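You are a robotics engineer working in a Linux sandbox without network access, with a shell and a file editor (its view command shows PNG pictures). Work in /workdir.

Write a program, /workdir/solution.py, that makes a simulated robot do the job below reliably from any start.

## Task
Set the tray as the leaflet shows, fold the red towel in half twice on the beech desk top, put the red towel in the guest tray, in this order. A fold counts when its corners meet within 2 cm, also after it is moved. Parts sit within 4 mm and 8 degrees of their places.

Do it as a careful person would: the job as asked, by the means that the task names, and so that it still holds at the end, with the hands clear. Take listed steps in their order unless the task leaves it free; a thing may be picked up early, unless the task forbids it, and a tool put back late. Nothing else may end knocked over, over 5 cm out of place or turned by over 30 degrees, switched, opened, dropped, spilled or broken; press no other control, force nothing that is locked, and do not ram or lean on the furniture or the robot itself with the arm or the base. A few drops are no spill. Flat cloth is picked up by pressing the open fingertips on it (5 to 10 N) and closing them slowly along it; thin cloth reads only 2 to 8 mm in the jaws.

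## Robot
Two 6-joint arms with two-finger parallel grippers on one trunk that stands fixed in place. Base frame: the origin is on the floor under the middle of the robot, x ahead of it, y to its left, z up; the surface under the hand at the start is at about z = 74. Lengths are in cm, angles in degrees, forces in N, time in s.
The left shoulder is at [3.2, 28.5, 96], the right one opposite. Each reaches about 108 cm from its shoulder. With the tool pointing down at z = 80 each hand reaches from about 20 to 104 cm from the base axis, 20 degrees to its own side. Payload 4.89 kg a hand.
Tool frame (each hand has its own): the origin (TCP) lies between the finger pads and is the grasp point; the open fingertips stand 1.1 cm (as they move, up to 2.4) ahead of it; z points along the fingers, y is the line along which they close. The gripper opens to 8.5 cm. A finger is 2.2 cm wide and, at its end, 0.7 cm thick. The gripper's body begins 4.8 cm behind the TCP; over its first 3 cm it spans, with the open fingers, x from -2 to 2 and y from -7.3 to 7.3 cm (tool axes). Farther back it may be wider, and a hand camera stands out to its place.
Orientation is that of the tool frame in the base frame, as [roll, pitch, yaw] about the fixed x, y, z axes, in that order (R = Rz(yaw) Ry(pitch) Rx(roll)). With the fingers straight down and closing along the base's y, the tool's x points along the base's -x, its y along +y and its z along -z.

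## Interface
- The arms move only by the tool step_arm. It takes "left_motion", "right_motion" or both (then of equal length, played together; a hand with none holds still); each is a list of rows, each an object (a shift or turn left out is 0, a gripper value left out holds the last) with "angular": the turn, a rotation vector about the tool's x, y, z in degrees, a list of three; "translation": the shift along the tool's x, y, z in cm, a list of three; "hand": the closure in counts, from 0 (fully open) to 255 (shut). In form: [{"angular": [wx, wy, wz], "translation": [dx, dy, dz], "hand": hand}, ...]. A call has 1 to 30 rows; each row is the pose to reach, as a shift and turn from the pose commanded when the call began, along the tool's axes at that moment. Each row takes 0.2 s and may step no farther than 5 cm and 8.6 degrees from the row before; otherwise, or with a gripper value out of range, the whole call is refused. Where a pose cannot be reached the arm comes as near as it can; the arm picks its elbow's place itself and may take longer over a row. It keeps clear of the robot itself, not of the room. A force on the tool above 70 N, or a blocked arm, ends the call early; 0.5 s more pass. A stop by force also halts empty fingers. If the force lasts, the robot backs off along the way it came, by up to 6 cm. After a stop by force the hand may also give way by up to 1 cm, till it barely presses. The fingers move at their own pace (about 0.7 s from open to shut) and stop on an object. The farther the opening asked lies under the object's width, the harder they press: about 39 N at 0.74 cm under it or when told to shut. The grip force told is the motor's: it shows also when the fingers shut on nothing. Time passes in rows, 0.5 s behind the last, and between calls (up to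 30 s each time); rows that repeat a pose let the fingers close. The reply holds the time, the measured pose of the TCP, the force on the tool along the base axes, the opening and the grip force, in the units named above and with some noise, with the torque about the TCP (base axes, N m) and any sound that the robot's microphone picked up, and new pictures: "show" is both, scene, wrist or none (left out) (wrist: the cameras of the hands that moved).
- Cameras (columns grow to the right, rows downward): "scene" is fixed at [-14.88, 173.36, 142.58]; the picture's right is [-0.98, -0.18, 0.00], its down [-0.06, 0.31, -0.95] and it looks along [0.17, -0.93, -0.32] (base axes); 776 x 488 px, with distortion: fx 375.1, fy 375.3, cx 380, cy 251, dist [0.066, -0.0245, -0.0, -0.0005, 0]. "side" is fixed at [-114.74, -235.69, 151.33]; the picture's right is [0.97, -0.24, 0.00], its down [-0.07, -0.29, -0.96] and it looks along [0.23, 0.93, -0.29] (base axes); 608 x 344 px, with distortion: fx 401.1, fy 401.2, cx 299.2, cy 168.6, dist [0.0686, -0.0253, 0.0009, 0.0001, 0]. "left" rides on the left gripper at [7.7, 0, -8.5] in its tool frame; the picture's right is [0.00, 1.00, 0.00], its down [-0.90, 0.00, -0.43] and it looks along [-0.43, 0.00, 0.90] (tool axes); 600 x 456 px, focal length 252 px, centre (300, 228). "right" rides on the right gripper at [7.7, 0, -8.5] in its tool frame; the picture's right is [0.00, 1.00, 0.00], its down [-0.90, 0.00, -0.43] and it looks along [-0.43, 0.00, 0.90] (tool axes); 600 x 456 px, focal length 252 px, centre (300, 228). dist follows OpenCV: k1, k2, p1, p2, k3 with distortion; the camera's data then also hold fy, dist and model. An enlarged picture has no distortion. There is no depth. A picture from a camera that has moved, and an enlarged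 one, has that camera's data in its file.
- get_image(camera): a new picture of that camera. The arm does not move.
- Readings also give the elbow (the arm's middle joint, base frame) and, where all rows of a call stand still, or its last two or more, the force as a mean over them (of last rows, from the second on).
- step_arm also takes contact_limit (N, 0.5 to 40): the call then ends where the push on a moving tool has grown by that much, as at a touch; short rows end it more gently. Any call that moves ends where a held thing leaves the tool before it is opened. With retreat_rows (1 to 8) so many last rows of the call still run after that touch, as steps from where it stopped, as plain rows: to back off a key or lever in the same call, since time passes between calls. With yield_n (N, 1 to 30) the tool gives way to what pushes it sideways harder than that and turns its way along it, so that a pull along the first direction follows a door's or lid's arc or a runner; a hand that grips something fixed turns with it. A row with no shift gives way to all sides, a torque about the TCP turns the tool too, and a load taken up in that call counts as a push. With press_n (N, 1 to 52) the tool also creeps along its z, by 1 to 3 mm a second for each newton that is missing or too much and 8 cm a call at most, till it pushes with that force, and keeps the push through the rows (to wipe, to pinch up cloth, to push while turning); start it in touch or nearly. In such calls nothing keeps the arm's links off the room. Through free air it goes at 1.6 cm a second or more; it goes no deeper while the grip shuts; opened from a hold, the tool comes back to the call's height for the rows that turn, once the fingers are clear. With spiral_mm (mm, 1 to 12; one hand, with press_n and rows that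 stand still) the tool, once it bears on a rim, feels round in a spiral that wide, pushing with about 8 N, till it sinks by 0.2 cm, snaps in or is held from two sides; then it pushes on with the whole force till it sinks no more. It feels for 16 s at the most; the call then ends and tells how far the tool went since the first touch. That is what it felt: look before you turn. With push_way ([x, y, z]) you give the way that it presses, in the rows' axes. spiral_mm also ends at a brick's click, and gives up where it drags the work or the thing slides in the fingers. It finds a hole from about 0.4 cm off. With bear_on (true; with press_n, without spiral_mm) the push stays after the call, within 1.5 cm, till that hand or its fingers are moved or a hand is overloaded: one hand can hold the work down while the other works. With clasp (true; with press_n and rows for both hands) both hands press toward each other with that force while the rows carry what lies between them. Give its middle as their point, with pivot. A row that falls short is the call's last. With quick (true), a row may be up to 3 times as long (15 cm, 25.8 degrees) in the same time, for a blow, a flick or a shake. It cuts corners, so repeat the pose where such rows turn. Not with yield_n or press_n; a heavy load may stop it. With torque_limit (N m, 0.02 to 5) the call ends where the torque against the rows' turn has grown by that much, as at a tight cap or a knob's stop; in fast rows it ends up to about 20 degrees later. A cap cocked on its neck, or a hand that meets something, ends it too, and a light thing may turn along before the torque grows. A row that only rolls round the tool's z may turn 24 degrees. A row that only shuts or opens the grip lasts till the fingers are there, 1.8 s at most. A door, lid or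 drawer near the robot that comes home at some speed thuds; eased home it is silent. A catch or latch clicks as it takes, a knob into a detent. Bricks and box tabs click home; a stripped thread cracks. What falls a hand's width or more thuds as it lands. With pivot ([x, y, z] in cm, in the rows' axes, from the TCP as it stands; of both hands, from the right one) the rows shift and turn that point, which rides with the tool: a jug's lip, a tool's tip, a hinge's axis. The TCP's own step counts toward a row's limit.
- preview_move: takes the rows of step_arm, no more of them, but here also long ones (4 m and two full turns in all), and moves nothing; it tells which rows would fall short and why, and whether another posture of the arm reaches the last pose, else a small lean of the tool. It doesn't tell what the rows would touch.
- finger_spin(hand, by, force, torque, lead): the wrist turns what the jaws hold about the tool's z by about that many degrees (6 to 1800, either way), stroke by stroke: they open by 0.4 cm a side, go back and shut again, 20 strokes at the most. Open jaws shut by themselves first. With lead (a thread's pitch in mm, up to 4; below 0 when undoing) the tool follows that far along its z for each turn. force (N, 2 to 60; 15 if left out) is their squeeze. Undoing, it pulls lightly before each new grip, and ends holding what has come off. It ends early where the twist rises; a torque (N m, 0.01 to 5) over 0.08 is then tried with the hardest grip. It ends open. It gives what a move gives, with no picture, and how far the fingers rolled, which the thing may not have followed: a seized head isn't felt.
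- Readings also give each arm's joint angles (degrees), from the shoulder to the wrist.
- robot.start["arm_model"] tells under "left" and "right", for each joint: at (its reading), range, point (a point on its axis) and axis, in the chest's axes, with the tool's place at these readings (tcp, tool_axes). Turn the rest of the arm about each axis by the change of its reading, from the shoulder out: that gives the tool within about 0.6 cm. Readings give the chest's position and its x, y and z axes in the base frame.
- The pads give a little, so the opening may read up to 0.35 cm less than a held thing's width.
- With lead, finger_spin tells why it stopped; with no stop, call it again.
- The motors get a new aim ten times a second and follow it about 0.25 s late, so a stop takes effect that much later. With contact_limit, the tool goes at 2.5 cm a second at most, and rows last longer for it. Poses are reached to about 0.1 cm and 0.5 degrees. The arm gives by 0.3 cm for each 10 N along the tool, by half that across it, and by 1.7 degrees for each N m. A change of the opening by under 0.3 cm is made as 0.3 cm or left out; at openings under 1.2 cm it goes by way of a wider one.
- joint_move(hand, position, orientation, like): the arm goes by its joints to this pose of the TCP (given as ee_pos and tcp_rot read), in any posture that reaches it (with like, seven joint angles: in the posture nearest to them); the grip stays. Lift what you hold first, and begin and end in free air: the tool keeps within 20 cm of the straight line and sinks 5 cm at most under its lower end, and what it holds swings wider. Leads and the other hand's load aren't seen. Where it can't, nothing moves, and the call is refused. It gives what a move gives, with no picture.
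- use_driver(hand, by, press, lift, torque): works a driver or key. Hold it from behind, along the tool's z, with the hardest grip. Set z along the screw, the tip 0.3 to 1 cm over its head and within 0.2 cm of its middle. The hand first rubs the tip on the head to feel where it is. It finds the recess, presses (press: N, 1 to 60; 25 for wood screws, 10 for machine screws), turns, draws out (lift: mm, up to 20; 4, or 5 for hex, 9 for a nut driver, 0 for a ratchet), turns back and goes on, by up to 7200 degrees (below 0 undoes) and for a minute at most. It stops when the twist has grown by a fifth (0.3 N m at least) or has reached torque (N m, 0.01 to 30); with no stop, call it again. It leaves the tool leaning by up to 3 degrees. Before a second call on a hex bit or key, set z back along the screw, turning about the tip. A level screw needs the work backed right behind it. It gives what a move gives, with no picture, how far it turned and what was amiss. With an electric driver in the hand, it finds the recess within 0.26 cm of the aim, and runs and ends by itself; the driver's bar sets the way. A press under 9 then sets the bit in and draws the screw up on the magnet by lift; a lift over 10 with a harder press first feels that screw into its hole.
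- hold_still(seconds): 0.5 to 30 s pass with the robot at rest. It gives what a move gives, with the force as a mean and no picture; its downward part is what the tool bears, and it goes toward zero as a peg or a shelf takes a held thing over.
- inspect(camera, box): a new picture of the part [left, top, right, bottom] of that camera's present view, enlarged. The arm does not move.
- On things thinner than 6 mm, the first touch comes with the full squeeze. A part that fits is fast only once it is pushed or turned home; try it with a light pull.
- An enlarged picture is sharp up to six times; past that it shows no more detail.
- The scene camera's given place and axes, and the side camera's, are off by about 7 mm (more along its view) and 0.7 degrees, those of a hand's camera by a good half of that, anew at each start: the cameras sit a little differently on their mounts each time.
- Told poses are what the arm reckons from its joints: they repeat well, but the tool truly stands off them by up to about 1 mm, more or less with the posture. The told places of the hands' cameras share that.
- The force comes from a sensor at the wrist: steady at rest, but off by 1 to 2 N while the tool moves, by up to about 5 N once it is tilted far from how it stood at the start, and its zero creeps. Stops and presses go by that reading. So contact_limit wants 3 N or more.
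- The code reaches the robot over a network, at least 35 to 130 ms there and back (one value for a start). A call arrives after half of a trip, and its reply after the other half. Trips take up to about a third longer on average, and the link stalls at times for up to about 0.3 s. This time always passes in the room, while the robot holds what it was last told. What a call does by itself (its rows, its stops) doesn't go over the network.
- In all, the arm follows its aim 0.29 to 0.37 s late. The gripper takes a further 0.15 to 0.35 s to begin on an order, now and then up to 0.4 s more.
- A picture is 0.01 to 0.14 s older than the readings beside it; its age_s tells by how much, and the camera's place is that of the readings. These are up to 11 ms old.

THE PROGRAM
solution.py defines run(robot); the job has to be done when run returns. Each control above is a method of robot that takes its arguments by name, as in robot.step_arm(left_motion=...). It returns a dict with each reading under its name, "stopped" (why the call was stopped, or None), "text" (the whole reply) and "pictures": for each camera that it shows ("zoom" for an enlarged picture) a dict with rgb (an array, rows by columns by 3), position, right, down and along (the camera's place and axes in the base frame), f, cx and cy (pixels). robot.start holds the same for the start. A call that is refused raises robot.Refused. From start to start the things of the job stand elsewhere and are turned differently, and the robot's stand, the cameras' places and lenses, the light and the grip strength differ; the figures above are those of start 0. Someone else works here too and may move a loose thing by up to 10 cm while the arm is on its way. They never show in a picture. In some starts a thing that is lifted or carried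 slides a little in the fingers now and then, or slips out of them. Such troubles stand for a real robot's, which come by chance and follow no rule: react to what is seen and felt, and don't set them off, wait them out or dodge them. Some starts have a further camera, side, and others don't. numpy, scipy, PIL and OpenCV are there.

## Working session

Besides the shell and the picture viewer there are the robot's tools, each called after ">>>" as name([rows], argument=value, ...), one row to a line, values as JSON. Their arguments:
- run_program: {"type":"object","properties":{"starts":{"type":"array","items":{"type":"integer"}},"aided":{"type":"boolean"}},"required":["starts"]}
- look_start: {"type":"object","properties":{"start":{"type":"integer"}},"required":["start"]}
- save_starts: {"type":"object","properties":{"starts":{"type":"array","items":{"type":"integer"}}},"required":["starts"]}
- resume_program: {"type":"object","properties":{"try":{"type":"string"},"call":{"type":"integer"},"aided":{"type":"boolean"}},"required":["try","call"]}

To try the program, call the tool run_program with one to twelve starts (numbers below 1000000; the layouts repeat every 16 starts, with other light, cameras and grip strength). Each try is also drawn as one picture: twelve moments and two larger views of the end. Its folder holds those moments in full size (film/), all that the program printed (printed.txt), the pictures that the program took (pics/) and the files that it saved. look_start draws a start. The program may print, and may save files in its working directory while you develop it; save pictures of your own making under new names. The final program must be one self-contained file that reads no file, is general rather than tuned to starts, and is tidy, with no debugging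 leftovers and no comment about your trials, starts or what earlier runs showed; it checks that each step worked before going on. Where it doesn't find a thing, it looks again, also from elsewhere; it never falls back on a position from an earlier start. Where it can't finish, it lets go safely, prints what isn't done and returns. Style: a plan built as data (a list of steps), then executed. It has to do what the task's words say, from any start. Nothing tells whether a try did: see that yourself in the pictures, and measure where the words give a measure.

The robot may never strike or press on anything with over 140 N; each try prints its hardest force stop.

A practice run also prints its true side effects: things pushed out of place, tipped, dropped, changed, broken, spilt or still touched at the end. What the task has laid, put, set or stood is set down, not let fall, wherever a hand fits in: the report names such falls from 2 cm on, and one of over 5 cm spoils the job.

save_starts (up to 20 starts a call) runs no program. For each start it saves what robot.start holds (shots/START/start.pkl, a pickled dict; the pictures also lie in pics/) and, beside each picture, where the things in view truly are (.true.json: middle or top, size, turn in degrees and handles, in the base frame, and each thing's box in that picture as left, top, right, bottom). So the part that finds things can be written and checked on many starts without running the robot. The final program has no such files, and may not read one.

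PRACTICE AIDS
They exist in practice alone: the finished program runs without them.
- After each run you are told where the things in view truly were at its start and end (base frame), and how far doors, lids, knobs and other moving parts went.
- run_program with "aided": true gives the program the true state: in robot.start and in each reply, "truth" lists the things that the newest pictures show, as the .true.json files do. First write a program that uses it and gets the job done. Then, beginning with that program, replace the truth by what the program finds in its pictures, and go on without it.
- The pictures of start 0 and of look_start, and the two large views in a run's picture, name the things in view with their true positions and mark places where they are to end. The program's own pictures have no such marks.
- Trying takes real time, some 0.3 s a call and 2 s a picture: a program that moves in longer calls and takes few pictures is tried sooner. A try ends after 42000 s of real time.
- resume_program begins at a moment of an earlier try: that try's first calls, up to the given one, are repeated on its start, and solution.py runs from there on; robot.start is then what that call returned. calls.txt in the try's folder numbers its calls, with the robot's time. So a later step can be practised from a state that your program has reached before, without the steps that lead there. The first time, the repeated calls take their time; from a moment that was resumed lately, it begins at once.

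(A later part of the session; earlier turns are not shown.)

```bash
cd /workdir && cat src/g_towel.py
```

```text
# ---------------------------------------------------------------- handling the towel

PINCH_FORCE = 7.0
UPRIGHT = np.zeros(2)
ROLL = {"left": -90.0, "right": 90.0}
SPLAYED = {hand: heading(18.0 * SIDE[hand]) for hand in HANDS}  # the ways in which both hands can point level
OVERHANG = 2.15  # how far the spread towel's near edge is pushed out over the desk's edge
INSET = 1.6  # how far inside a corner the jaws take that edge
LEAST_READING = {1: 0.06, 2: 0.18, 4: 0.35}  # of the jaws' opening, shut on so many layers


def other_hand(hand):
    return HANDS[1 - HANDS.index(hand)]


def work_centre(bench):
    """The middle of the free desk top beside the tray."""
    return np.array([bench.front + 17.5, max(bench.places[BIG_RING][1] + 41.0, 6.0)])


def fingertips(bench, hand):
    pose = bench.arms.pose(hand)
    return (pose[:3] + tip_length(0.0) * axes_of(pose)[:, 2])[:2]


def hand_at(bench, hand, xy, height, yaw):
    return bench.arms.reaching(hand, xy, bench.desk + height, yaw)


def hands_at(bench, grips, height, opening=0.0):
    """Poses for grips {hand: (place, yaw, lean)}.  A hand that stands close behind the other leans back from it."""
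    poses, far = {}, None
    for hand in sorted(grips, key=lambda hand: -grips[hand][0][0]):
        xy, yaw, lean = grips[hand]
        if far:
            way = grips[far][0] - xy
            needed = poses[far][4:] @ unit(way) + 15.0 - 1.5 * (np.linalg.norm(way) - 15.0)
            lean = lean + max(needed, 0.0) * ramp(unit(way)[0], 0.0, 0.5) * unit(way)
        poses[hand], far = bench.arms.reaching(hand, xy, bench.desk + height, yaw, opening, lean), hand
    return poses


def along_path(stations):
    return {hand: [poses[hand] for poses in stations] for hand in stations[0]}


def see_towel(bench, hand, xy, height=0.3):
    """Look down on the towel with one hand, the other out of the way; if need be from other places."""
    for hand, place in ((hand, xy), ("left", (75.0, 32.0)), ("right", (75.0, -32.0)), ("left", (64.0, 0.0))):
        for _ in range(2):
            above, other = bench.within_reach(hand, pose_at(place, bench.desk + 38.0)), other_hand(hand)
            bench.go_both({hand: [bench.raised(hand, 14.0), above], other: [bench.raised(other, 14.0), bench.parked(other)]},
                          opening=OPEN, show="wrist")
            bench.cloth = Cloth(bench, bench.shown(hand), height)
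            snapshot(bench, hand, bench.cloth)
            if bench.cloth.is_whole():
                return bench.cloth
            if bench.cloth.share < 0.02:
                break
            place = bench.cloth.points.mean(axis=0)
    raise Trouble("the towel is not to be seen")


def holds_cloth(bench, hand, layers=1):
    return LEAST_READING[layers] < bench.arms.opening(hand) < 1.8


def check_pinch(bench, hands):
    for hand in hands:
        if not holds_cloth(bench, hand):
            raise Trouble(f"the towel is not in the {hand} hand")


def bear(bench, hands):
    """Press the fingertips down till they bear on the cloth."""
    for _ in range(4):
        bench.arms.rest(hands, 4, press_n=PINCH_FORCE)
        if min(bench.arms.force(hand)[2] for hand in hands) > 0.6 * PINCH_FORCE:
            return
    raise Trouble("the fingers do not bear on the towel")


def touch(bench, grips, opening):
    """Press the open fingertips on the cloth, if it still lies as last seen.  Grips are {hand: (place, yaw, lean)}."""
    bench.go_both(along_path([hands_at(bench, grips, height, opening) for height in (12.0, 0.9)]), opening=opening, show="wrist")
    for hand, (xy, _, _) in grips.items():
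        close = Cloth(bench, bench.shown(hand))
        changed = (close.mask != bench.cloth.mask)[close.seen & bench.cloth.seen & within(xy, 10.0)]
        note('   touch', hand, np.round(xy, 1), 'changed %.2f' % np.mean(changed))
        if changed.sum() > 0.35 * len(changed):
            raise Trouble("the towel has been moved")
    bear(bench, list(grips))


def pinch(bench, grips, opening):
    """Gather the cloth between the fingertips into a ridge, and raise it a little."""
    arms, hands = bench.arms, list(grips)
    touch(bench, grips, opening)
    if arms.grip(hands, *np.linspace(opening, 1.3, int(opening))[1:], 0.0, press_n=PINCH_FORCE):
        arms.grip(hands, 1.3, 0.0, press_n=PINCH_FORCE)
    carry(bench, {hand: [shifted(arms.pose(hand), z=3.0)] for hand in hands}, step=2.0)
    note('   pinched', [bench.arms.opening(hand) for hand in hands])


def corner_grip(corner, depth, yaw_near=0.0):
    """The grip across a corner, with the yaw nearest to the one given."""
    return corner.tip + depth * corner.inward, yaw_near + wrap(bearing(corner.inward) - yaw_near, 180.0), UPRIGHT


def carry(bench, paths, step=2.5, **options):
    bench.go_both(paths, step=step, **options)
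    check_pinch(bench, paths)


def lift(bench, hands, height=9.0):
    """Raise the open hands.  The robot may stop once for each, where the cloth comes off its fingertips."""
    paths = {hand: [bench.within_reach(hand, shifted(bench.arms.pose(hand), z=height))] for hand in hands}
    if all(bench.arms.move(paths, step=3.0) for _ in hands):
        bench.go_both(paths, step=3.0)


def let_go(bench, hands, opening=4.5):
    bench.arms.grip(hands, opening / 2, opening)
    lift(bench, hands)


def lay_on_desk(bench, hand):
    """Bring the towel that hangs from this hand over the free desk top, and lay it down there."""
    arms, centre = bench.arms, work_centre(bench)
    yaw = np.clip(arms.pose(hand)[3], -90.0, 90.0)
    way = ((centre, 40.0), (centre + 10.0 * SIDE[hand] * LEFT, 2.5))
    arms.move({hand: [bench.raised(hand, 30.0)] + [hand_at(bench, hand, xy, height, yaw) for xy, height in way]}, step=3.0)
    let_go(bench, [hand])


def level(bench, xy, height, way, lean=75.0, roll=90.0):
    """A pose with the fingers pointing nearly level along this way, one above the other."""
    return tip_pose(xy, bench.desk + height, 0.0, bearing(way) + roll, lean * way)


def opened(pose, opening):
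    """The pose at which the lower fingertip stands where it does with the jaws shut at the pose given."""
    _, jaws, along = axes_of(pose).T
    shift = (tip_length(0.0) - tip_length(opening)) * along + np.sign(jaws[2]) * jaws * opening / 2
    return shifted(pose, shift[:2], shift[2])


def pitched(bench, hand, xy, height, way, pitch, toward):
    """The pose of a hand that pointed level along a way, once the direction "toward" has dipped by this angle."""
    axes = swing(-pitch * toward) @ axes_of(level(bench, xy, 0.0, way, 90.0, ROLL[hand]))
    return pose_of(np.append(xy, bench.desk + height) - tip_length(0.0) * axes[:, 2], axes, ROLL[hand])


def clamp(bench, places, layers):
    """Take the layers that jut out over the desk's edge flat between the jaws.  Places are {hand: (place, way)}.  Returns where.

    The lower finger rises along the arc that lifts their drooping edge, and only then slides in under them.  That is done
    beside the corner; the half shut jaws then run along the edge to it, which irons out a tip that curls up or down.
    """
    arms = bench.arms

    def before_edge(xy, way, distance):
        return xy + way * (bench.front - distance - FINGER_WIDTH / 2 * abs(way[1]) - xy[0]) / way[0]

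    def poses(distance, height, opening, lean=73.0, beside=2.6):
        inward = {hand: np.sign(bench.cloth.box.centre[1] - xy[1]) * LEFT for hand, (xy, _) in places.items()}
        return {hand: opened(level(bench, before_edge(xy + beside * inward[hand], way, distance), height, way, lean, ROLL[hand]), opening)
                for hand, (xy, way) in places.items()}

    wide, out, narrow = 6.2, (0.5 if layers == 4 else 0.8), 0.7 + 0.15 * layers
    slot = 1.6 if layers == 1 else 5.5  # a single layer would rear up before a finger that is pushed under it
    bench.go_both(along_path([poses(6.5, 15.0, wide, 50.0), poses(3.8, -2.9, wide)]), opening=wide)
    bench.go_both(along_path([poses(0.3, -2.9, wide)]), step=2.0)
    bench.go_both(along_path([poses(*place, wide) for place in ((0.2, -2.1), (0.05, -1.5), (0.7 * out, -0.8), (out, 0.1))]), step=0.45)
    arms.grip_moving(poses(out, 0.0, slot), wide, slot)
    bench.go_both(along_path([poses(0.05, 0.0, slot)]), step=0.45)
    arms.grip_moving(poses(0.05, -0.1, narrow), slot, narrow)
    bench.go_both(along_path([poses(0.05, -0.1, narrow, beside=0.0)]), step=0.5)
    arms.grip(list(places), 0.0, 0.0)
    note('   clamped', [arms.opening(hand) for hand in places])
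    if max(np.linalg.norm(arms.force(hand)) for hand in places) > 12.0:
        raise Trouble("the jaws have caught the desk")
    if not all(holds_cloth(bench, hand, layers) for hand in places):
        raise Trouble("the jaws did not close on all layers of the towel")
    return {hand: before_edge(*place, 0.05) for hand, place in places.items()}


def unclamp(bench, hands):
    """Open the jaws upward and draw the lower fingers level out from under the cloth."""
    poses = {hand: opened(bench.arms.pose(hand), 3.5) for hand in hands}
    bench.arms.grip_moving(poses, 0.9, 3.5)
    back = {hand: -unit(axes_of(pose)[:2, 2]) for hand, pose in poses.items()}
    way = ((2.8, 0.0), (4.5, 2.5), (6.0, 11.0))
    bench.go_both({hand: [shifted(poses[hand], out * back[hand], z) for out, z in way] for hand in hands}, step=1.5)


class Line:
    """The towel hanging between both hands, as from a clothes line."""

    def __init__(self, bench, leans=None):
        left, right = (fingertips(bench, hand) for hand in HANDS)
        self.bench, self.leans = bench, leans or dict.fromkeys(HANDS, UPRIGHT)
        self.middle, self.width, self.angle = (left + right) / 2, gap(left, right), 90.0 + wrap(bearing(left - right) - 90.0)
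        self.twists = {hand: bench.arms.pose(hand)[3] - self.angle for hand in HANDS}
        self.height = 3.0

    def _poses(self, middle, height, angle):
        half = heading(angle) * self.width / 2
        return hands_at(self.bench, {hand: (middle + SIDE[hand] * half, angle + self.twists[hand], self.leans[hand]) for hand in HANDS}, height)

    def go(self, *way, angle=90.0):
        """Carry it through these places (its middle, its height), turned so that it runs at this angle toward the left hand."""
        states = [np.array([*self.middle, self.height, self.angle])]
        for middle, height in way:
            count = int(abs(angle - states[-1][3]) / 15.0) + 1
            states += list(np.linspace(states[-1], [*middle, height, angle], count + 1)[1:])
        carry(self.bench, along_path([self._poses(state[:2], *state[2:]) for state in states[1:]]))
        (self.middle, self.height), self.angle = way[-1], angle

    def stretch(self, most):
        """Draw the hands apart till the cloth pulls, and keep a width that just holds it straight."""
        arms, more = self.bench.arms, heading(self.angle) * (most - self.width) / 2
        arms.move({hand: [shifted(arms.pose(hand), SIDE[hand] * more)] for hand in HANDS}, step=0.5, contact_limit=3.0)
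        check_pinch(self.bench, HANDS)
        self.width = gap(*(fingertips(self.bench, hand) for hand in HANDS)) - 0.7
        note('   stretched to %.1f' % (self.width + 0.7))


# ---------------------------------------------------------------- spreading the towel

FLAT = np.array([TOWEL_SHORT, TOWEL_LONG])
CORNER_DEPTH = 2.6


def pick_corner(bench, hand):
    """The most pointed corner that has room for the hand and lies within its reach."""
    cloth = bench.cloth
    free = bare_wood([cloth.view], bench.desk) | ~cloth.seen | ndimage.binary_dilation(cloth.mask, disc(1.5))
    things = GRID[~ndimage.binary_closing(free, disc(1.0), border_value=1) & (GRID[..., 0] > bench.front + 3.5)]
    middle = cloth.points.mean(axis=0)

    def cost(corner):
        xy, yaw, _ = corner_grip(corner, 3.0)
        room = np.linalg.norm(things - xy, axis=1).min(initial=10.0)
        reach = min(bench.arms.spare_reach(hand, tip_pose(xy, bench.desk, 0.0, yaw)), xy[0] - bench.front - 1.5)
        evenness = cloth.weave(xy, 5.0)[1]
        tried = bench.pinched is not None and gap(corner.tip, bench.pinched) < 8.0
        return corner.angle + 120.0 * tried - 3.0 * gap(corner.tip, middle) - 80.0 * evenness - 12.0 * room - 15.0 * min(reach, 2.0)

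    farthest = cloth.points[np.argmax(np.linalg.norm(cloth.points - middle, axis=1))]
    return min(cloth.corners() or [cloth.corner_at(farthest)], key=cost)


def shake_out(bench):
    """Lift the towel by the uppermost layer in its middle, so that its folds fall open, and lay it on the free desk top."""
    depth = ndimage.distance_transform_edt(bench.cloth.mask & (GRID[..., 0] > bench.front)) * CELL
    depth -= 0.1 * np.linalg.norm(GRID - bench.cloth.points.mean(axis=0), axis=-1)
    xy = GRID[np.unravel_index(np.argmax(depth), depth.shape)]
    hand = "right" if xy[1] < work_centre(bench)[1] - 14.0 else "left"
    bench.go(other_hand(hand), bench.parked(other_hand(hand)))
    pinch(bench, {hand: (xy, 0.0, UPRIGHT)}, 5.0)
    bench.folded = False
    lay_on_desk(bench, hand)


def trail(bench):
    """Lift the towel by a corner with the left hand and draw it out lengthwise on the desk."""
    (x, y), corner = work_centre(bench), pick_corner(bench, "left")
    grip = corner_grip(corner, 2.8)
    pinch(bench, {"left": grip}, 4.8)
    yaw = -90.0 if heading(grip[1]) @ corner.inward > 0 else 90.0
    way = (((x - 2.0, y + 6.0), 45.0), ((x - 2.0, y - 24.0), 45.0), ((x - 1.0, y - 14.0), 39.0), ((x, y + 26.0), 2.5))
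    carry(bench, {"left": [hand_at(bench, "left", bench.cloth.points.mean(axis=0), 26.0, grip[1])]
                  + [hand_at(bench, "left", place, height, yaw) for place, height in way]}, step=3.3)


def lay_diagonal(bench):
    """Take the far end of the trailed towel too, unless it is still bunched up, and lay it down creased along its diagonal."""
    x, y = work_centre(bench)
    cloth = bench.cloth = Cloth(bench, bench.view_from("right", (x, y - 8.0), 36.0))
    snapshot(bench, "right", cloth)
    lengths = np.linalg.norm(cloth.points - fingertips(bench, "left"), axis=1)
    if lengths.max(initial=0.0) > 24.0:
        pinch(bench, {"right": corner_grip(cloth.corner_at(cloth.points[np.argmax(lengths)], 6.0), 3.0, 90.0)}, 6.0)
        line = Line(bench)
        line.width, line.twists = line.width - 1.0, {"left": bench.arms.pose("left")[3] - 90.0, "right": 0.0}
        line.go(((x, y), 12.0), ((x - 4.0, y), 27.0))
        line.stretch(44.0)
        comb(line, 5.0, 27.5, 1.2)
    bench.pinched = fingertips(bench, "left")
    let_go(bench, HANDS)


def comb(line, lower, reach, height):
    """Lay the hanging towel down away from the robot.  Its tail is drawn over the desk's edge, which leaves it flat."""
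    (_, y), front = work_centre(line.bench), line.bench.front
    line.go(((front - 4.5, y), 28.0))
    line.go(((front - 2.5, y), 22.5 - lower), ((front + 12.5, y), 10.0 - lower / 2), ((front + reach, y), height))


def lay_flat(bench, corners):
    """Lift a long edge by its left and right corner till the towel hangs open, and lay it down with that edge leading."""
< truncated lines 305-359 >
...}, 4.0)
    bench.go_both({hand: [pose_at(ends[hand] + inset[hand], bench.arms.pose(hand)[2])] for hand in HANDS}, step=1.0, press_n=6.0)
    lift(bench, HANDS)
    return ends


def raise_edge(bench, grips, *further):
    """Lift the near edge by the clamped corners, the jaws following the cloth's slope."""
    way = ((1.5, 5.0, 25.0), (6.0, 15.0, 50.0), *further)
    carry(bench, {hand: [pitched(bench, hand, grips[hand] + out * AHEAD, height, SPLAYED[hand], pitch, AHEAD) for out, height, pitch in way]
                  for hand in HANDS})


def turn_over(bench):
    """Take the near corners flat in the jaws, which leaves no crease in them, and lay the towel down by them."""
    arms, corners = bench.arms, jut_edge(bench)
    grips = clamp(bench, {hand: (corners[hand] - INSET * SIDE[hand] * LEFT, SPLAYED[hand]) for hand in HANDS}, 1)
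    raise_edge(bench, grips, (8.0, 28.0, 100.0))
    line = Line(bench, {hand: arms.pose(hand)[4:] for hand in HANDS})
    line.height, line.width = 28.0, line.width - 0.5
    line.stretch(line.width + 5.0)
    comb(line, 0.0, 27.3, 2.0)
    arms.grip_moving({hand: shifted(arms.pose(hand), 1.25 * AHEAD, 0.2) for hand in HANDS}, 0.9, 2.5)
    bench.go_both({hand: [bench.within_reach(hand, shifted(arms.pose(hand), 2.2 * AHEAD, z)) for z in (0.0, 8.0)] for hand in HANDS}, step=1.5)
    see_towel(bench, "left", work_centre(bench), 0.2)


def sweep(bench, corner):
    """Skim outward over a corner with one finger, as with a spatula, which turns back a flap that lies on it."""
    hand = "left" if corner.tip[1] > bench.cloth.box.centre[1] else "right"
    roll, other = wrap(bearing(-corner.inward) + 90.0, 180.0) - bearing(-corner.inward), other_hand(hand)
    for lean in np.arange(42.0, 0.0, -4.0):
        above, *way = (opened(level(bench, corner.tip + depth * corner.inward, height, -corner.inward, lean, roll), 4.0)
                       for depth, height in ((7.5, 9.0), (7.0, 0.85), (0.0, 0.85), (-0.5, 3.0)))
        if bench.arms.spare_reach(hand, above) > 1.5:
            break
    bench.go_both({hand: [bench.raised(hand, 14.0), above], other: [bench.raised(other, 14.0), bench.parked(other)]}, opening=4.0)
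    bench.arms.move({hand: way}, step=1.2)
    lift(bench, [hand])


def flaps(bench, which=CORNERS):
    """The corners that are turned in.  Small flaps that outlast several turns of the towel are left."""
    corners, slack = [bench.cloth.box_corner(signs) for signs in which], 0.7 if bench.turns < 3 else 1.3
    note('      corners', [round(bench.cloth.beyond(corner), 2) for corner in corners])
    return [corner for corner in corners if bench.cloth.beyond(corner) < -slack]


def open_flaps(bench, which=CORNERS):
    corners = flaps(bench, which)
    for corner in corners:
        sweep(bench, corner)
    if corners:
        see_towel(bench, "left", bench.cloth.box.centre, 0.2)


def lies_flat(bench):
    note('   flat? share %.2f' % bench.cloth.share, bench.cloth.box.size.round(1))
    return lies_open(bench) and np.abs(bench.cloth.box.size - FLAT).max() < 1.5 and not flaps(bench)


def curls_up(bench):
    """Whether the far corners stand up.  Seen from low down, they then reach out farther than seen from above."""
    above = bench.cloth
    bench.go("left", pose_at(above.box.centre - 2.5 * AHEAD, bench.desk + 15.0, 0.0, 35.0 * AHEAD), show="wrist")
    low = Cloth(bench, bench.shown("left"), 0.2)
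    low.box = above.box
    rises = [low.beyond(low.box_corner(signs)) - above.beyond(above.box_corner(signs)) for signs in CORNERS[2:]]
    note('   curls', [round(low.beyond(low.box_corner(signs)), 2) for signs in CORNERS[2:]])
    return np.linalg.norm(np.maximum(rises, 0.0)) > 0.85


def smooth_towel(bench):
    """Turn the towel over, and brush its corners open, till none is turned in or stands up any more."""
    open_flaps(bench, CORNERS[:2])
    for _ in range(4):
        turn_over(bench)
        bench.turns += 1
        if lies_open(bench):
            open_flaps(bench)
        if not lies_open(bench) or lies_flat(bench) and not curls_up(bench):
            return


# ---------------------------------------------------------------- folding the towel

HALVED = np.array([13.4, TOWEL_LONG])
QUARTERED = np.array([13.6, 19.6])
COMPARTMENT = np.array([24.4, 19.8])
JUT = 1.9  # how far the folded towel's open edge is to jut out over the desk's edge


def jutting_corner(bench, cloth, hand, flipped=False):
    """Where the uppermost corner on this hand's side would lie if it did not droop.  The stripes behind it tell."""
    stripe, ahead = -bench.stripe if flipped else bench.stripe, GRID[..., 0] - bench.front
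    edge = SIDE[hand] * cloth.span(SIDE[hand] * LEFT, AHEAD, bench.front + 0.5, bench.front + 3.5)[1]
    region = (np.abs(GRID[..., 1] - edge) < 4.5) & (ahead > 0.5) & (ahead < 9.0)
    middle = cloth.stripe_near(bench.front - JUT - 0.9 + TOWEL_SHORT / 2 + stripe, AHEAD, region) - stripe
    return np.array([middle - TOWEL_SHORT / 2, edge])


def fold_once(bench):
    """Take the near corners in the jaws, let the far edge swing under and out over the desk's edge, and lay them on its corners."""
    middle = bench.cloth.box.centre @ bench.cloth.box.axes[0]
    bench.stripe = bench.cloth.stripe_near(middle, bench.cloth.box.axes[0], bench.cloth.mask) - middle
    jut_edge(bench)
    cloth = see_towel(bench, "left", work_centre(bench) - 6.0 * AHEAD, 0.2)
    corners = {hand: jutting_corner(bench, cloth, hand) for hand in HANDS}
    note('   corners', [corners[hand].round(2) for hand in HANDS], 'stripe %.2f' % bench.stripe)
    grips = clamp(bench, {hand: (corners[hand] - 1.9 * SIDE[hand] * LEFT, SPLAYED[hand]) for hand in HANDS}, 1)
    half = gap(*corners.values()) / 2
    ends = {hand: np.array([bench.front - JUT, max(work_centre(bench)[1], 10.5) + SIDE[hand] * half]) for hand in HANDS}

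    def station(out, height, pitch, slope):
        """The corners so far out from where they are to lie and so high, the cloth leaving them at this slope under the way ahead."""
        poses = {}
        for hand, far in zip(HANDS, np.broadcast_to(out, 2)):
            depth, aside = grips[hand] - corners[hand]
            xy = ends[hand] + (far + depth * heading(slope)[0], aside)
            poses[hand] = pitched(bench, hand, xy, height - depth * heading(slope)[1], SPLAYED[hand], pitch, AHEAD)
        return poses

    def go(*stations, **options):
        carry(bench, along_path([station(*state) for state in stations]), **options)

    raise_edge(bench, grips)
    drawn, missing = np.full(2, TOWEL_SHORT), np.ones(2)
    for _ in range(6):
        if missing.max() > 0.6:
            drawn = np.full(2, drawn.min() - missing.max())
            go((8.0, 30.5, 80.0, 90.0), (-2.5, 30.5, 80.0, 90.0))
            go((0.0, 24.5, 80.0, 90.0), (16.0, 11.5, 80.0, 143.0), (drawn, 1.5, 90.0, 180.0))
        else:
            drawn = drawn - np.minimum(missing, 0.0)
            go((22.5, 7.5, 88.0, 135.0), (drawn, 1.5, 90.0, 180.0))
        go((22.5, 7.5, 88.0, 135.0), (13.5, 11.0, 80.0, 90.0), show="wrist")
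        tails = {hand: jutting_corner(bench, Cloth(bench, bench.shown(hand), 0.2), hand, flipped=True) for hand in HANDS}
        missing = np.array([tails[hand][0] - ends[hand][0] for hand in HANDS])
        note('   tails', drawn.round(1), [(tails[hand] - ends[hand]).round(2) for hand in HANDS])
        if np.abs(missing).max() <= 0.6:
            break
    else:
        raise Trouble("the lower corners do not come to lie at the desk's edge")
    aside = np.mean([tails[hand][1] - ends[hand][1] for hand in HANDS])
    ends = {hand: np.array([tails[hand][0], ends[hand][1] + aside]) for hand in HANDS}
    bench.folded = True
    go((12.0, 13.0, 78.0, 85.0), (5.0, 8.3, 60.0, 45.0), (1.5, 2.6, 45.0, 0.0), (0.0, 1.1, 45.0, 0.0), step=1.5)
    unclamp(bench, HANDS)
    see_towel(bench, "left", (ends["left"] + ends["right"]) / 2 + 8.0 * AHEAD, 0.4)


def lies_folded(cloth, size, slack, evenness):
    """Whether an even layer lies uppermost, and the outline is this large along each of its edges."""
    sizes = np.array([[np.ptp(cloth.beside(axis, side)) for axis in (0, 1)] for side in (1.0, -1.0)])
    note('   folded? share %.3f' % cloth.share, cloth.box.centre.round(1), cloth.box.size.round(1), round(cloth.box.skew, 1), sizes.T.ravel().round(1), 'even %.2f' % cloth.weave(cloth.box.centre, 25.0)[1])
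    return np.abs(sizes - size).max() < slack and cloth.weave(cloth.box.centre, 25.0)[1] > evenness


def is_halved(bench):
    """Whether the crease runs along the towel's middle, and the open edge juts out far enough for the jaws."""
    cloth = bench.cloth
    if not lies_folded(cloth, HALVED, 1.6, 0.52):
        return False
    for hand in HANDS:
        x, y = jutting_corner(bench, cloth, hand)
        crease = cloth.span(AHEAD, SIDE[hand] * LEFT, SIDE[hand] * y - 4.5, SIDE[hand] * y - 1.0)[1]
        note('   half', hand, 'top %.2f jut %.2f' % (crease - x, bench.front - x))
        if abs(crease - x - HALVED[0]) > 0.9 or bench.front - x < 0.75:
            return False
    return True


def scoop(bench, edge):
    """Gather the halved towel's left edge in the left hand.  Its outer finger runs on the desk, so that it takes both layers."""
    arms = bench.arms
    for lean, layers in ((3.0, 4), (4.5, 4), (6.0, 2)):
        touch(bench, {"left": (edge - 1.3 * LEFT, 0.0, -lean * LEFT)}, 4.0)
        arms.grip_moving({"left": shifted(arms.pose("left"), -1.35 * LEFT)}, 4.0, 1.3, press_n=PINCH_FORCE)
        arms.grip(["left"], 1.3, 0.0, press_n=PINCH_FORCE)
        note('   scooped', arms.opening("left"))
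        if holds_cloth(bench, "left", layers):
            return
        arms.grip_moving({"left": shifted(arms.pose("left"), 1.35 * LEFT)}, 0.9, 4.0, press_n=PINCH_FORCE)
        lift(bench, ["left"], 4.0)
    raise Trouble("the left hand does not get both layers")


def fold_twice(bench):
    """Turn the left half over onto the right: its corners in the right hand's jaws, the end of its crease in the left hand's."""
    arms, cloth = bench.arms, bench.cloth
    left, right = (jutting_corner(bench, cloth, hand) for hand in HANDS)
    note('   corners', [left.round(2), right.round(2)])
    far_left, far_right = (np.array([cloth.beside(0, SIDE[hand], 2.0, 6.0)[1] - 1.4, cloth.beside(1, 1.0, 1.5, 4.5)[int(hand == "left")]]) @ cloth.box.axes
                           for hand in HANDS)
    start = clamp(bench, {"right": (left - INSET * LEFT, AHEAD)}, 2)["right"]
    end = right + (start - left) * (1.0, -1.0) + (0.6, 0.25)
    scoop(bench, far_left)
    far_start, far_end = fingertips(bench, "left"), far_right + (0.35, 4.0)

    def arc(share):
        over, up, low = (1 - np.cos(np.pi * share)) / 2, np.sin(np.pi * share), 0.3 + 1.1 * share
        return {"right": level(bench, start + over * (end - start), low + 12.5 * up, AHEAD, 75.0 - 20.0 * share, 90.0 - 180.0 * share),
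                "left": arms.reaching("left", far_start + over * (far_end - far_start), bench.desk + low + 10.5 * up, 0.0, lean=-8.0 * share * AHEAD)}

    for shares in np.split(np.linspace(0.125, 1.0, 8), 2):
        way = [arc(share) for share in shares]
        stopped = arms.move(along_path(way), step=2.5)
        check_pinch(bench, ["right"])
        if stopped:  # the end of the crease has slipped out; the corners still go to their place
            bench.go_both(along_path([poses for poses in way[:-1] if poses["right"][1] < arms.pose("right")[1]] + way[-1:]), step=2.5)
    arms.grip_moving({"left": shifted(arms.pose("left"), -1.5 * LEFT, 0.3)}, 0.9, 3.0)
    bench.go("left", *(bench.within_reach("left", shifted(arms.pose("left"), -1.5 * LEFT, z)) for z in (2.5, 6.0)), step=1.5)
    unclamp(bench, ["right"])
    see_towel(bench, "right", right + (7.0, 8.0), 0.8)


def is_quartered(bench):
    return lies_folded(bench.cloth, QUARTERED - (0.0, 0.4), 2.0, 0.47)


# ---------------------------------------------------------------- laying the towel in the tray

SLANT = 20.0  # how far the jaws point to the left as they take the stacked corners


def compartment(bench, view, guess):
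    """The middle of the tray's dark towel compartment in a view, and how well its outline fits there."""
    grid = plane(WORK_X, WORK_Y, bench.desk + 1.8)
    dark = np.where(view.sees(grid), 1.0 - sample(view.colour("wood"), view.project(grid)), 0.5).astype(np.float32)
    x, y = np.meshgrid(np.arange(-60, 61) * CELL, np.arange(-60, 61) * CELL, indexing="ij")
    outside = np.maximum(-x - 12.85, np.abs(y) - 10.5)
    kernel = np.where((np.abs(outside) < 1.3) & (x < 10.0), -np.sign(outside), 0.0)
    score = cv2.filter2D(dark, -1, (kernel / np.sum(kernel > 0)).astype(np.float32)) * within(guess, 12.0)
    return GRID[np.unravel_index(np.argmax(score), score.shape)], score.max()


def see_tray(bench):
    """The middle of the towel compartment, as the last view of the towel shows it, or else a view from above it."""
    guess = bench.rings() - 18.1 * AHEAD
    centre, score = compartment(bench, bench.cloth.view, guess)
    note('   tray', centre, 'guess', guess.round(1), 'score %.2f' % score)
    if score < 0.5:
        centre, score = compartment(bench, bench.view_from("right", guess, 38.0), guess)
    if score < 0.5:
        raise Trouble("the tray is not to be seen")
    for shape in RINGS + PARTS:
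        bench.places[shape] = bench.places[shape] + np.append(centre - guess, 0.0)
    return centre


def stow_towel(bench):
    """Take all four corners in the jaws, so that they stay together, and lay the towel down lengthwise in the tray."""
    box, tray = bench.cloth.box, see_tray(bench)
    stack = np.array([bench.front - 0.45, bench.cloth.near_corners()[1][1] + 1.8])
    start = clamp(bench, {"right": (stack, heading(box.skew + SLANT))}, 4)["right"]
    lever = box.axes @ (box.corner((1.0, -1.0), QUARTERED * (0.5, 0.5)) - start)
    end = tray + across(lever) + (0.4, -1.2)
    hang = unit(lever) @ (lever + QUARTERED / 2) + 0.5

    def pose(xy, out, height, pitch, turn):
        toward = heading(bearing(lever) + turn)
        return bench.within_reach("right", pitched(bench, "right", xy + out * toward, height, heading(SLANT + turn), pitch, toward))

    rise = ((1.5, 5.0, 25.0), (6.0, 13.0, 45.0), (9.0, hang + 3.0, 70.0))
    descent = ((hang - 1.0, hang + 0.5, 70.0), (hang - 7.5, hang - 5.0, 64.0), (8.0, 10.5, 56.0), (3.0, 5.0, 50.0), (0.0, 2.1, 50.0))
    carry(bench, {"right": [pose(start, *state, box.skew) for state in rise] + [pose(end, hang - 1.0, hang + 3.5, 70.0, -87.0)]})
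    carry(bench, {"right": [pose(end, *state, -87.0) for state in descent]}, step=2.0)
    unclamp(bench, ["right"])
    see_towel(bench, "right", tray, 1.3)


def is_stowed(bench):
    reach = np.abs(bench.cloth.points - see_tray(bench)).max(axis=0)
    note('   stowed?', reach)
    return lies_folded(bench.cloth, QUARTERED[::-1] + (-0.3, 0.9), 2.2, 0.42) and np.all(reach < COMPARTMENT / 2 + 0.8)
```

```bash
cd /workdir && sed -n 300,365p src/g_towel.py; cat src/h_plan.py; cat dev/prep2.py; cat dev/show.sh; cat dev/e_c.py; cat build.py
```

```text
    line.go(((front - 2.5, y), 22.5 - lower), ((front + 12.5, y), 10.0 - lower / 2), ((front + reach, y), height))


def lay_flat(bench, corners):
    """Lift a long edge by its left and right corner till the towel hangs open, and lay it down with that edge leading."""
    (left, right), (x, y) = corners, work_centre(bench)
    normal = across(left.tip - right.tip)
    outward = np.sign(normal[0] * (normal @ (left.tip - bench.cloth.points.mean(axis=0))))
    yaws = {hand: 45.0 * SIDE[hand] * outward for hand in HANDS}
    pinch(bench, {hand: corner_grip(corner, CORNER_DEPTH, 0.8 * yaws[hand]) for hand, corner in zip(HANDS, corners)}, 2 * CORNER_DEPTH)
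    line = Line(bench)
    line.width, line.twists = min(line.width, 31.0), {hand: yaws[hand] - 90.0 for hand in HANDS}
    line.go(((x, y), 14.0), ((x - 8.0 * outward, y), 28.0))
    line.stretch(38.0)
    comb(line, 0.0, 27.5, 1.0)
    let_go(bench, HANDS, 2 * CORNER_DEPTH)


def lies_open(bench):
    """Whether the towel lies spread out with a straight long edge toward the robot."""
    cloth = bench.cloth
    if cloth.share < 0.62:
        return False
    left, right = cloth.near_corners()
    middle, along = (left + right) / 2, unit(left - right)
    bow = cloth.span(-across(along), along, middle @ along - 6.0, middle @ along + 6.0)[0] + middle @ across(along)
    ahead, aside = middle - (bench.front, work_centre(bench)[1])
    note('   open? share %.2f' % cloth.share, left.round(1), right.round(1), 'length %.1f bow %.1f' % (gap(left, right), bow), round(cloth.box.skew, 1))
    return (abs(gap(left, right) - TOWEL_LONG) < 2.5 and abs(bow) < 3.0 and abs(bearing(along) - 90.0) < 15.0
            and abs(cloth.box.skew) < 15.0 and -2.5 < ahead < 14.5 and abs(aside) < 12.0)


def spread_towel(bench):
    """Open the towel out, each time from the edge that lies best.  A towel that was folded amiss is shaken out first."""
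    see_towel(bench, "left", work_centre(bench) + (0.0 if bench.cloth else 18.0) * LEFT)
    lays, bench.folded = 0, bench.folded and bench.cloth.share < 0.62
    for _ in range(8):
        if bench.folded or bench.cloth.box.centre[1] < work_centre(bench)[1] - 18.0:
            shake_out(bench)
            lays = 0
        elif lies_open(bench):
            return
        elif lays < 2 and bench.cloth.free_edge():
            lay_flat(bench, bench.cloth.free_edge())
            lays += 1
        else:
            trail(bench)
            lay_diagonal(bench)
            lays = 0
        see_towel(bench, "left", work_centre(bench), 0.2)


def jut_edge(bench):
    """Press on the towel behind its near corners and push these out over the desk's edge.  Returns where they are then."""
    corners = dict(zip(HANDS, bench.cloth.near_corners()))
    edge = corners["left"] - corners["right"]
    yaw, half = bearing(edge) - 90.0, np.linalg.norm(edge) / 2 + 0.1
    ends = {hand: np.array([bench.front - OVERHANG, work_centre(bench)[1] + SIDE[hand] * half]) for hand in HANDS}
    inset = {hand: np.array([4.7, -3.4 * SIDE[hand]]) for hand in HANDS}
    touch(bench, {hand: (turned(corners[hand] + inset[hand], corners[hand], yaw), yaw, UPRIGHT) for hand in HANDS}, 4.0)
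    bench.go_both({hand: [pose_at(ends[hand] + inset[hand], bench.arms.pose(hand)[2])] for hand in HANDS}, step=1.0, press_n=6.0)
    lift(bench, HANDS)
    return ends


def raise_edge(bench, grips, *further):


# ---------------------------------------------------------------- the plan

@dataclass(frozen=True)
class Step:
    """One step of the job.  A step on the towel has a test that tells from the last look at it whether its result holds."""

    name: str
    action: Callable
    holds: Optional[Callable] = None


LEAFLET = (Seat(CUP, BIG_RING, 0.0), Seat(STRAINER, CUP, 3.2), Seat(LID, STRAINER, 4.3), Seat(POT, SMALL_RING, 0.0, -45.0))

PLAN = [
    Step("find the tea things", survey),
    *(Step(f"set the {seat.part.name} in the {seat.base.name}", partial(set_part, seat=seat)) for seat in LEAFLET),
    Step("spread the towel out", spread_towel, lies_open),
    Step("smooth its corners", smooth_towel, lies_flat),
    Step("fold it in half", fold_once, is_halved),
    Step("fold it in half again", fold_twice, is_quartered),
    Step("lay it in the tray", stow_towel, is_stowed),
]
SETBACKS = 8


def free_hands(bench):
    """Set down what the hands hold, and take them clear."""
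    arms = bench.arms
    if arms.holds_part("right"):
        let_down(bench)
    aloft = [hand for hand in HANDS if holds_cloth(bench, hand) and arms.pose(hand)[2] > bench.desk + 7.0][:1]
    for hand in reversed(HANDS):
        if hand not in aloft:
            arms.grip([hand], max(arms.opening(hand), 5.0))
            along = axes_of(arms.pose(hand))[:, 2]
            back = bench.within_reach(hand, shifted(arms.pose(hand), -5.0 * along[:2], -5.0 * along[2]))
            high = bench.within_reach(hand, shifted(back, z=max(bench.desk + 18.0 - back[2], 0.0)))
            arms.move({hand: [back, high, bench.parked(hand)]}, step=3.5)
    for hand in aloft:
        lay_on_desk(bench, hand)


def step_to_repeat(bench, index, afresh):
    """After a setback: the last step up to this one that can start from the towel as it now lies, or else its first."""
    if PLAN[index - 1].holds and PLAN[index].holds:
        see_towel(bench, "right", bench.cloth.box.centre, 0.5)
        while PLAN[index - 1].holds and (afresh or not PLAN[index - 1].holds(bench)):
            index -= 1
    return index


def run(robot):
    bench, index, setbacks, shaken = Bench(robot), 0, [], False
    mishaps = (Trouble, robot.Refused, ValueError, IndexError)  # the last two: a picture shows nothing to measure
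    while index < len(PLAN) and len(setbacks) <= SETBACKS:
        try:
            if shaken:
                free_hands(bench)
                index, shaken = step_to_repeat(bench, index, setbacks.count(index) % 2 == 0), False
            step = PLAN[index]
            note('STEP', step.name)
            step.action(bench)
            if step.holds and not step.holds(bench):
                raise Trouble("the towel does not lie as it should")
            dump(bench)
            index += 1
        except mishaps as trouble:
            print(f"setback in '{PLAN[index].name}': {trouble}")
            note('SETBACK', trouble)
            setbacks, shaken = setbacks + [index], True
    if index < len(PLAN):
        print("not done:", "; ".join(step.name for step in PLAN[index:]))
        with suppress(*mishaps):
            free_hands(bench)
"""prep2.py 'python code': harness that resumes just before the look after fold 1 of unaided tries"""
import sys,subprocess
T={'081_start222':(195,'211_left'),'081_start228':(215,'236_left')}
T={d:(float(open('/workdir/runs/%s/calls.txt'%d).read().split('\n')[n-1].split()[1]),p) for d,(n,p) in T.items()}
open('/workdir/dev/e_tmp.py','w').write('import json\nT=%r\n'%T+sys.argv[1]+'''
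def run(robot):
    d=min(T,key=lambda d:abs(T[d][0]-robot.start['t'])); robot=Spy(robot); bench=resume(robot,'/workdir/runs/'+d)
    f='/workdir/runs/%s/pics/%s'%(d,T[d][1]); c=json.load(open(f+'.json')); c['rgb']=cv2.imread(f+'.png')[...,::-1]
    cloth=Cloth(bench,View(c,bench.cameras['left'],8.5),0.2); middle=cloth.box.centre@cloth.box.axes[0]
    bench.stripe=cloth.stripe_near(middle,cloth.box.axes[0],cloth.mask)-middle
    see_towel(bench,"left",np.array([bench.front+6.1,10.5]),0.4); is_halved(bench)
    note('STEP fold it in half again'); fold_twice(bench); is_quartered(bench)
    note('STEP lay it in the tray'); stow_towel(bench); is_stowed(bench)
''')
subprocess.run(['python','/workdir/build.py','/workdir/dev/e_tmp.py'])
#!/bin/bash
for d in $(ls -d /workdir/runs/0* | tail -${1:-1}); do echo "== $d"; grep -v inspect $d/log.txt | sed -E 's/^(#[0-9]+) [0-9]+s step_arm /\1 /; s/ \[[^]]*\] F/ F/g; s/ show=wrist//; s/, /,/g; s/TRUTH \S+ .* all/all/' | cut -c1-170; done
import json
T={'075_start209':(422.8,'188_left'),'075_start213':(613.8,'246_left')}
def jut_edge(bench): pass
def run(robot):
    d=min(T,key=lambda d:abs(T[d][0]-robot.start['t'])); robot=Spy(robot); bench=resume(robot,'/workdir/runs/'+d)
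    f='/workdir/runs/%s/pics/%s'%(d,T[d][1]); c=json.load(open(f+'.json')); c['rgb']=cv2.imread(f+'.png')[...,::-1]
    bench.cloth=Cloth(bench,View(c,bench.cameras['left'],8.5),0.2)
    note('STEP fold it in half'); fold_once(bench); is_halved(bench); flaps(bench)
    note('STEP fold it in half again'); fold_twice(bench); is_quartered(bench)
    note('STEP lay it in the tray'); stow_towel(bench); is_stowed(bench)
"""usage: build.py [experiment file]: joins src/*.py (plus dev/debug.py and the experiment) into solution.py; without one, the dev hooks are stripped"""
import sys,glob,re
code=''.join(open(f).read() for f in sorted(glob.glob('/workdir/src/*.py')))
open('/workdir/dev/lib.py','w').write(code)
if len(sys.argv)>1:
    code+='\n\n'+open('/workdir/dev/debug.py').read()+'\n\n'+open('/workdir/dev/common.py').read()+'\n\n'+open(sys.argv[1]).read()
else:
    code=re.sub(r'(?m)^ *(note|snapshot|dump)\(.*\)\n','',code).replace(', show="wrist" )',')')
    assert not re.search(r'\b(note|snapshot|dump|variant)\(',code)
compile(code,'solution.py','exec')
open('/workdir/solution.py','w').write(code)
```

```bash
cd /workdir && python build.py && cmp solution.py dev/old/solution_081.py; ls runs | tail -30; ls runs/081_start222 runs/082*; cat src/d_bench.py
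```

```text
075_start210
075_start211
075_start212
075_start213
075_start214
075_start215
075_start216
076_start207
076_start209
076_start210
076_start213
076_start215
076_start6
077_start209
078_start213
079_start209
080_start213
081_start217
081_start218
081_start219
081_start220
081_start221
081_start222
081_start223
081_start224
081_start225
081_start226
081_start227
081_start228
082_start228
runs/081_start222:
calls.txt
film
film.png
pics
printed.txt
solution.py
state.pkl

runs/082_start228:
calls.txt
film
film.png
log.txt
pics
printed.txt
reply_001.pkl
reply_002.pkl
reply_003.pkl
reply_004.pkl
reply_005.pkl
reply_007.pkl
reply_009.pkl
reply_010.pkl
reply_011.pkl
reply_013.pkl
reply_014.pkl
reply_015.pkl
reply_016.pkl
reply_017.pkl
reply_018.pkl
reply_019.pkl
reply_020.pkl
reply_021.pkl
reply_022.pkl
reply_023.pkl
reply_024.pkl
reply_025.pkl
reply_027.pkl
reply_029.pkl
reply_030.pkl
reply_031.pkl
reply_032.pkl
reply_033.pkl
reply_035.pkl
reply_036.pkl
reply_037.pkl
solution.py
state.pkl


# ---------------------------------------------------------------- the work place

class Bench:
    """The robot at the desk, with all that it has found out about the place."""

    def __init__(self, robot):
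        self.robot = robot
        self.arms = Arms(robot)
        self.cameras = {hand: Camera() for hand in HANDS}
        self.desk = DESK_GUESS
        self.places = {}
        self.seated = []
        self.wood = None
        self.front = None
        self.cloth = None
        self.pinched = None  # where the corner lies by which the towel was last drawn out
        self.stripe = 0.0  # how far beyond the towel's middle a stripe runs
        self.turns = 0  # how often the spread towel has been turned over
        self.folded = False  # whether a fold has been laid in it

    def shown(self, hand):
        """The picture that came with the last move."""
        return View(self.arms.reply["pictures"][hand], self.cameras[hand], self.arms.opening(hand))

    def go(self, hand, *poses, **options):
        if self.arms.move({hand: list(poses)}, **options):
            raise Trouble(f"the {hand} hand was stopped: {self.arms.halt}")

    def go_both(self, paths, **options):
        if self.arms.move(paths, **options):
            raise Trouble(f"the hands were stopped: {self.arms.halt}")

    def raised(self, hand, height):
        pose = self.arms.pose(hand)
        pose[2] = max(pose[2], self.desk + height)
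        return self.within_reach(hand, pose)

    def within_reach(self, hand, pose, spare=1.5):
        """The pose, drawn in toward the shoulder as far as the arm needs."""
        inward = unit(self.arms.links[hand]["shoulder"][:2] - pose[:2])
        while self.arms.spare_reach(hand, pose) < spare:
            pose = shifted(pose, 0.5 * inward)
        return pose

    def view_from(self, hand, xy, height, yaw=0.0):
        pose = self.within_reach(hand, pose_at(xy, self.desk + height, yaw))
        self.go(hand, self.raised(hand, min(height, 16.0)), pose, opening=OPEN, show="wrist")
        return self.shown(hand)

    def overview(self):
        """Both hands look down on the whole desk."""
        paths = {hand: [self.raised(hand, 16.0), pose_at((77.0, 23.0 * SIDE[hand]), self.desk + 42.0)] for hand in HANDS}
        self.go_both(paths, opening=OPEN, show="wrist")
        views = [self.shown(hand) for hand in HANDS]
        for view in views:
            view.learn_tint(self.desk)
        self.wood = bare_wood(views, self.desk)
        return views

    def parked(self, hand):
        return pose_at((62.0, 42.0 * SIDE[hand]), self.desk + 28.0)

    def rings(self):
        """The point between the tray's two rings."""
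        return np.mean([self.places[ring][:2] for ring in RINGS], axis=0)

    def bare_spot(self, near, but=None):
        """A place near this one with bare desk top all round it, and no part (but one) between it and the front edge."""
        room = np.minimum(ndimage.distance_transform_edt(np.pad(self.wood, 1))[1:-1, 1:-1] * CELL, 8.0)
        for shape, place in self.places.items():
            if shape is not but:
                room = np.minimum(room, np.linalg.norm(np.minimum(GRID - place[:2], (0.0, np.inf)), axis=-1) - 3.0)
        room -= 0.15 * np.linalg.norm(GRID - near, axis=-1)
        return GRID[np.unravel_index(np.argmax(room), room.shape)]


def bare_wood(views, desk):
    """The cells of the work area where some view shows bare desk top."""
    grid = plane(WORK_X, WORK_Y, desk)
    wood = np.zeros(grid.shape[:2], bool)
    for view in views:
        wood |= view.sees(grid) & (sample(view.colour("wood"), view.project(grid)) > 0.5)
    return ndimage.binary_opening(wood, iterations=3)


def front_edge(views, desk):
    """The x at which the desk top begins."""
    wood = bare_wood(views, desk)[:, np.abs(WORK_Y) < 20.0]
    return float(np.median(WORK_X[np.argmax(wood, axis=0)]))


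def find_things(views, desk):
    found = {}
    for shapes, foot in (((CUP, LID), desk), ((STRAINER, POT), desk), (RINGS, desk + TRAY_FLOOR)):
        found.update(spot_all(shapes, views, foot, taken=[place for place, _ in found.values()]))
    return {shape: place for shape, (place, score) in found.items() if score > 0.3}


def feel_desk(bench):
    """Touch a bare spot of the desk with the open fingertips."""
    arms, xy = bench.arms, bench.bare_spot((70.0, -12.0))
    bench.go("right", *(tip_pose(xy, bench.desk + height, OPEN) for height in (10.0, 2.0)))
    if arms.move({"right": [tip_pose(xy, bench.desk - 2.0, OPEN)]}, step=0.25, contact_limit=4.0):
        arms.rest(["right"])
        give = 0.03 * max(arms.reply["right_force"][2], 0.0)
        bench.desk = arms.measured("right")[2] - tip_length(OPEN) + 0.3 * give
    bench.go("right", bench.raised("right", 14.0))


def feel_edge(bench):
    """Touch the desk's front edge with the side of the fingers.  The pictures tell its place too roughly to work close to it."""
    arms, y = bench.arms, bench.bare_spot((bench.front, 5.0))[1]
    before, beyond = (tip_pose((bench.front - out, y), bench.desk - 1.2, 2.0) for out in (2.2, 0.0))
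    bench.go("left", shifted(before, z=16.0), before, opening=2.0)
    arms.move({"left": [beyond]}, step=0.15, contact_limit=4.0)
    felt = arms.measured("left")[0] + FINGER_WIDTH / 2
    note('   edge seen %.2f felt %.2f' % (bench.front, felt))
    if abs(felt - bench.front) < 0.7:
        bench.front = felt
    bench.go("left", before, shifted(before, z=16.0), bench.parked("left"), opening=OPEN)


def survey(bench):
    """Find the parts and the rings from several sides, and calibrate the hand cameras on them."""
    views = bench.overview()
    for xy in ((70.0, -38.0), (80.0, -8.0), (62.0, -20.0), None):
        bench.places = find_things(views, bench.desk)
        missing = [shape.name for shape in PARTS + RINGS if shape not in bench.places]
        if not missing:
            break
        if xy is None:
            raise Trouble("not found: " + ", ".join(missing))
        views.append(bench.view_from("right", xy, 34.0))
    feel_desk(bench)
    parts, rings = (np.mean([bench.places[shape][:2] for shape in group], axis=0) for group in (PARTS, RINGS))
    views += [bench.view_from("right", parts, height, yaw) for height, yaw in ((19.0, 70.0), (21.0, -70.0))]
    ring_view = bench.view_from("right", rings + (-4.0, 2.0), 16.0, -10.0)
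    bench.go("right", bench.parked("right"))
    views += [bench.view_from("left", parts + (-3.0, 7.0), height, yaw) for height, yaw in ((19.0, -90.0), (21.0, 40.0))]
    bench.go("left", bench.parked("left"))
    bench.places.update(find_things(views, bench.desk))
    for ring, (place, score) in spot_all(RINGS, [ring_view], bench.desk + TRAY_FLOOR).items():
        if score > 0.3:
            bench.places[ring] = place
    calibrate(views + [ring_view], bench.places)
    bench.front = front_edge(views[:2], bench.desk)
    feel_edge(bench)
```

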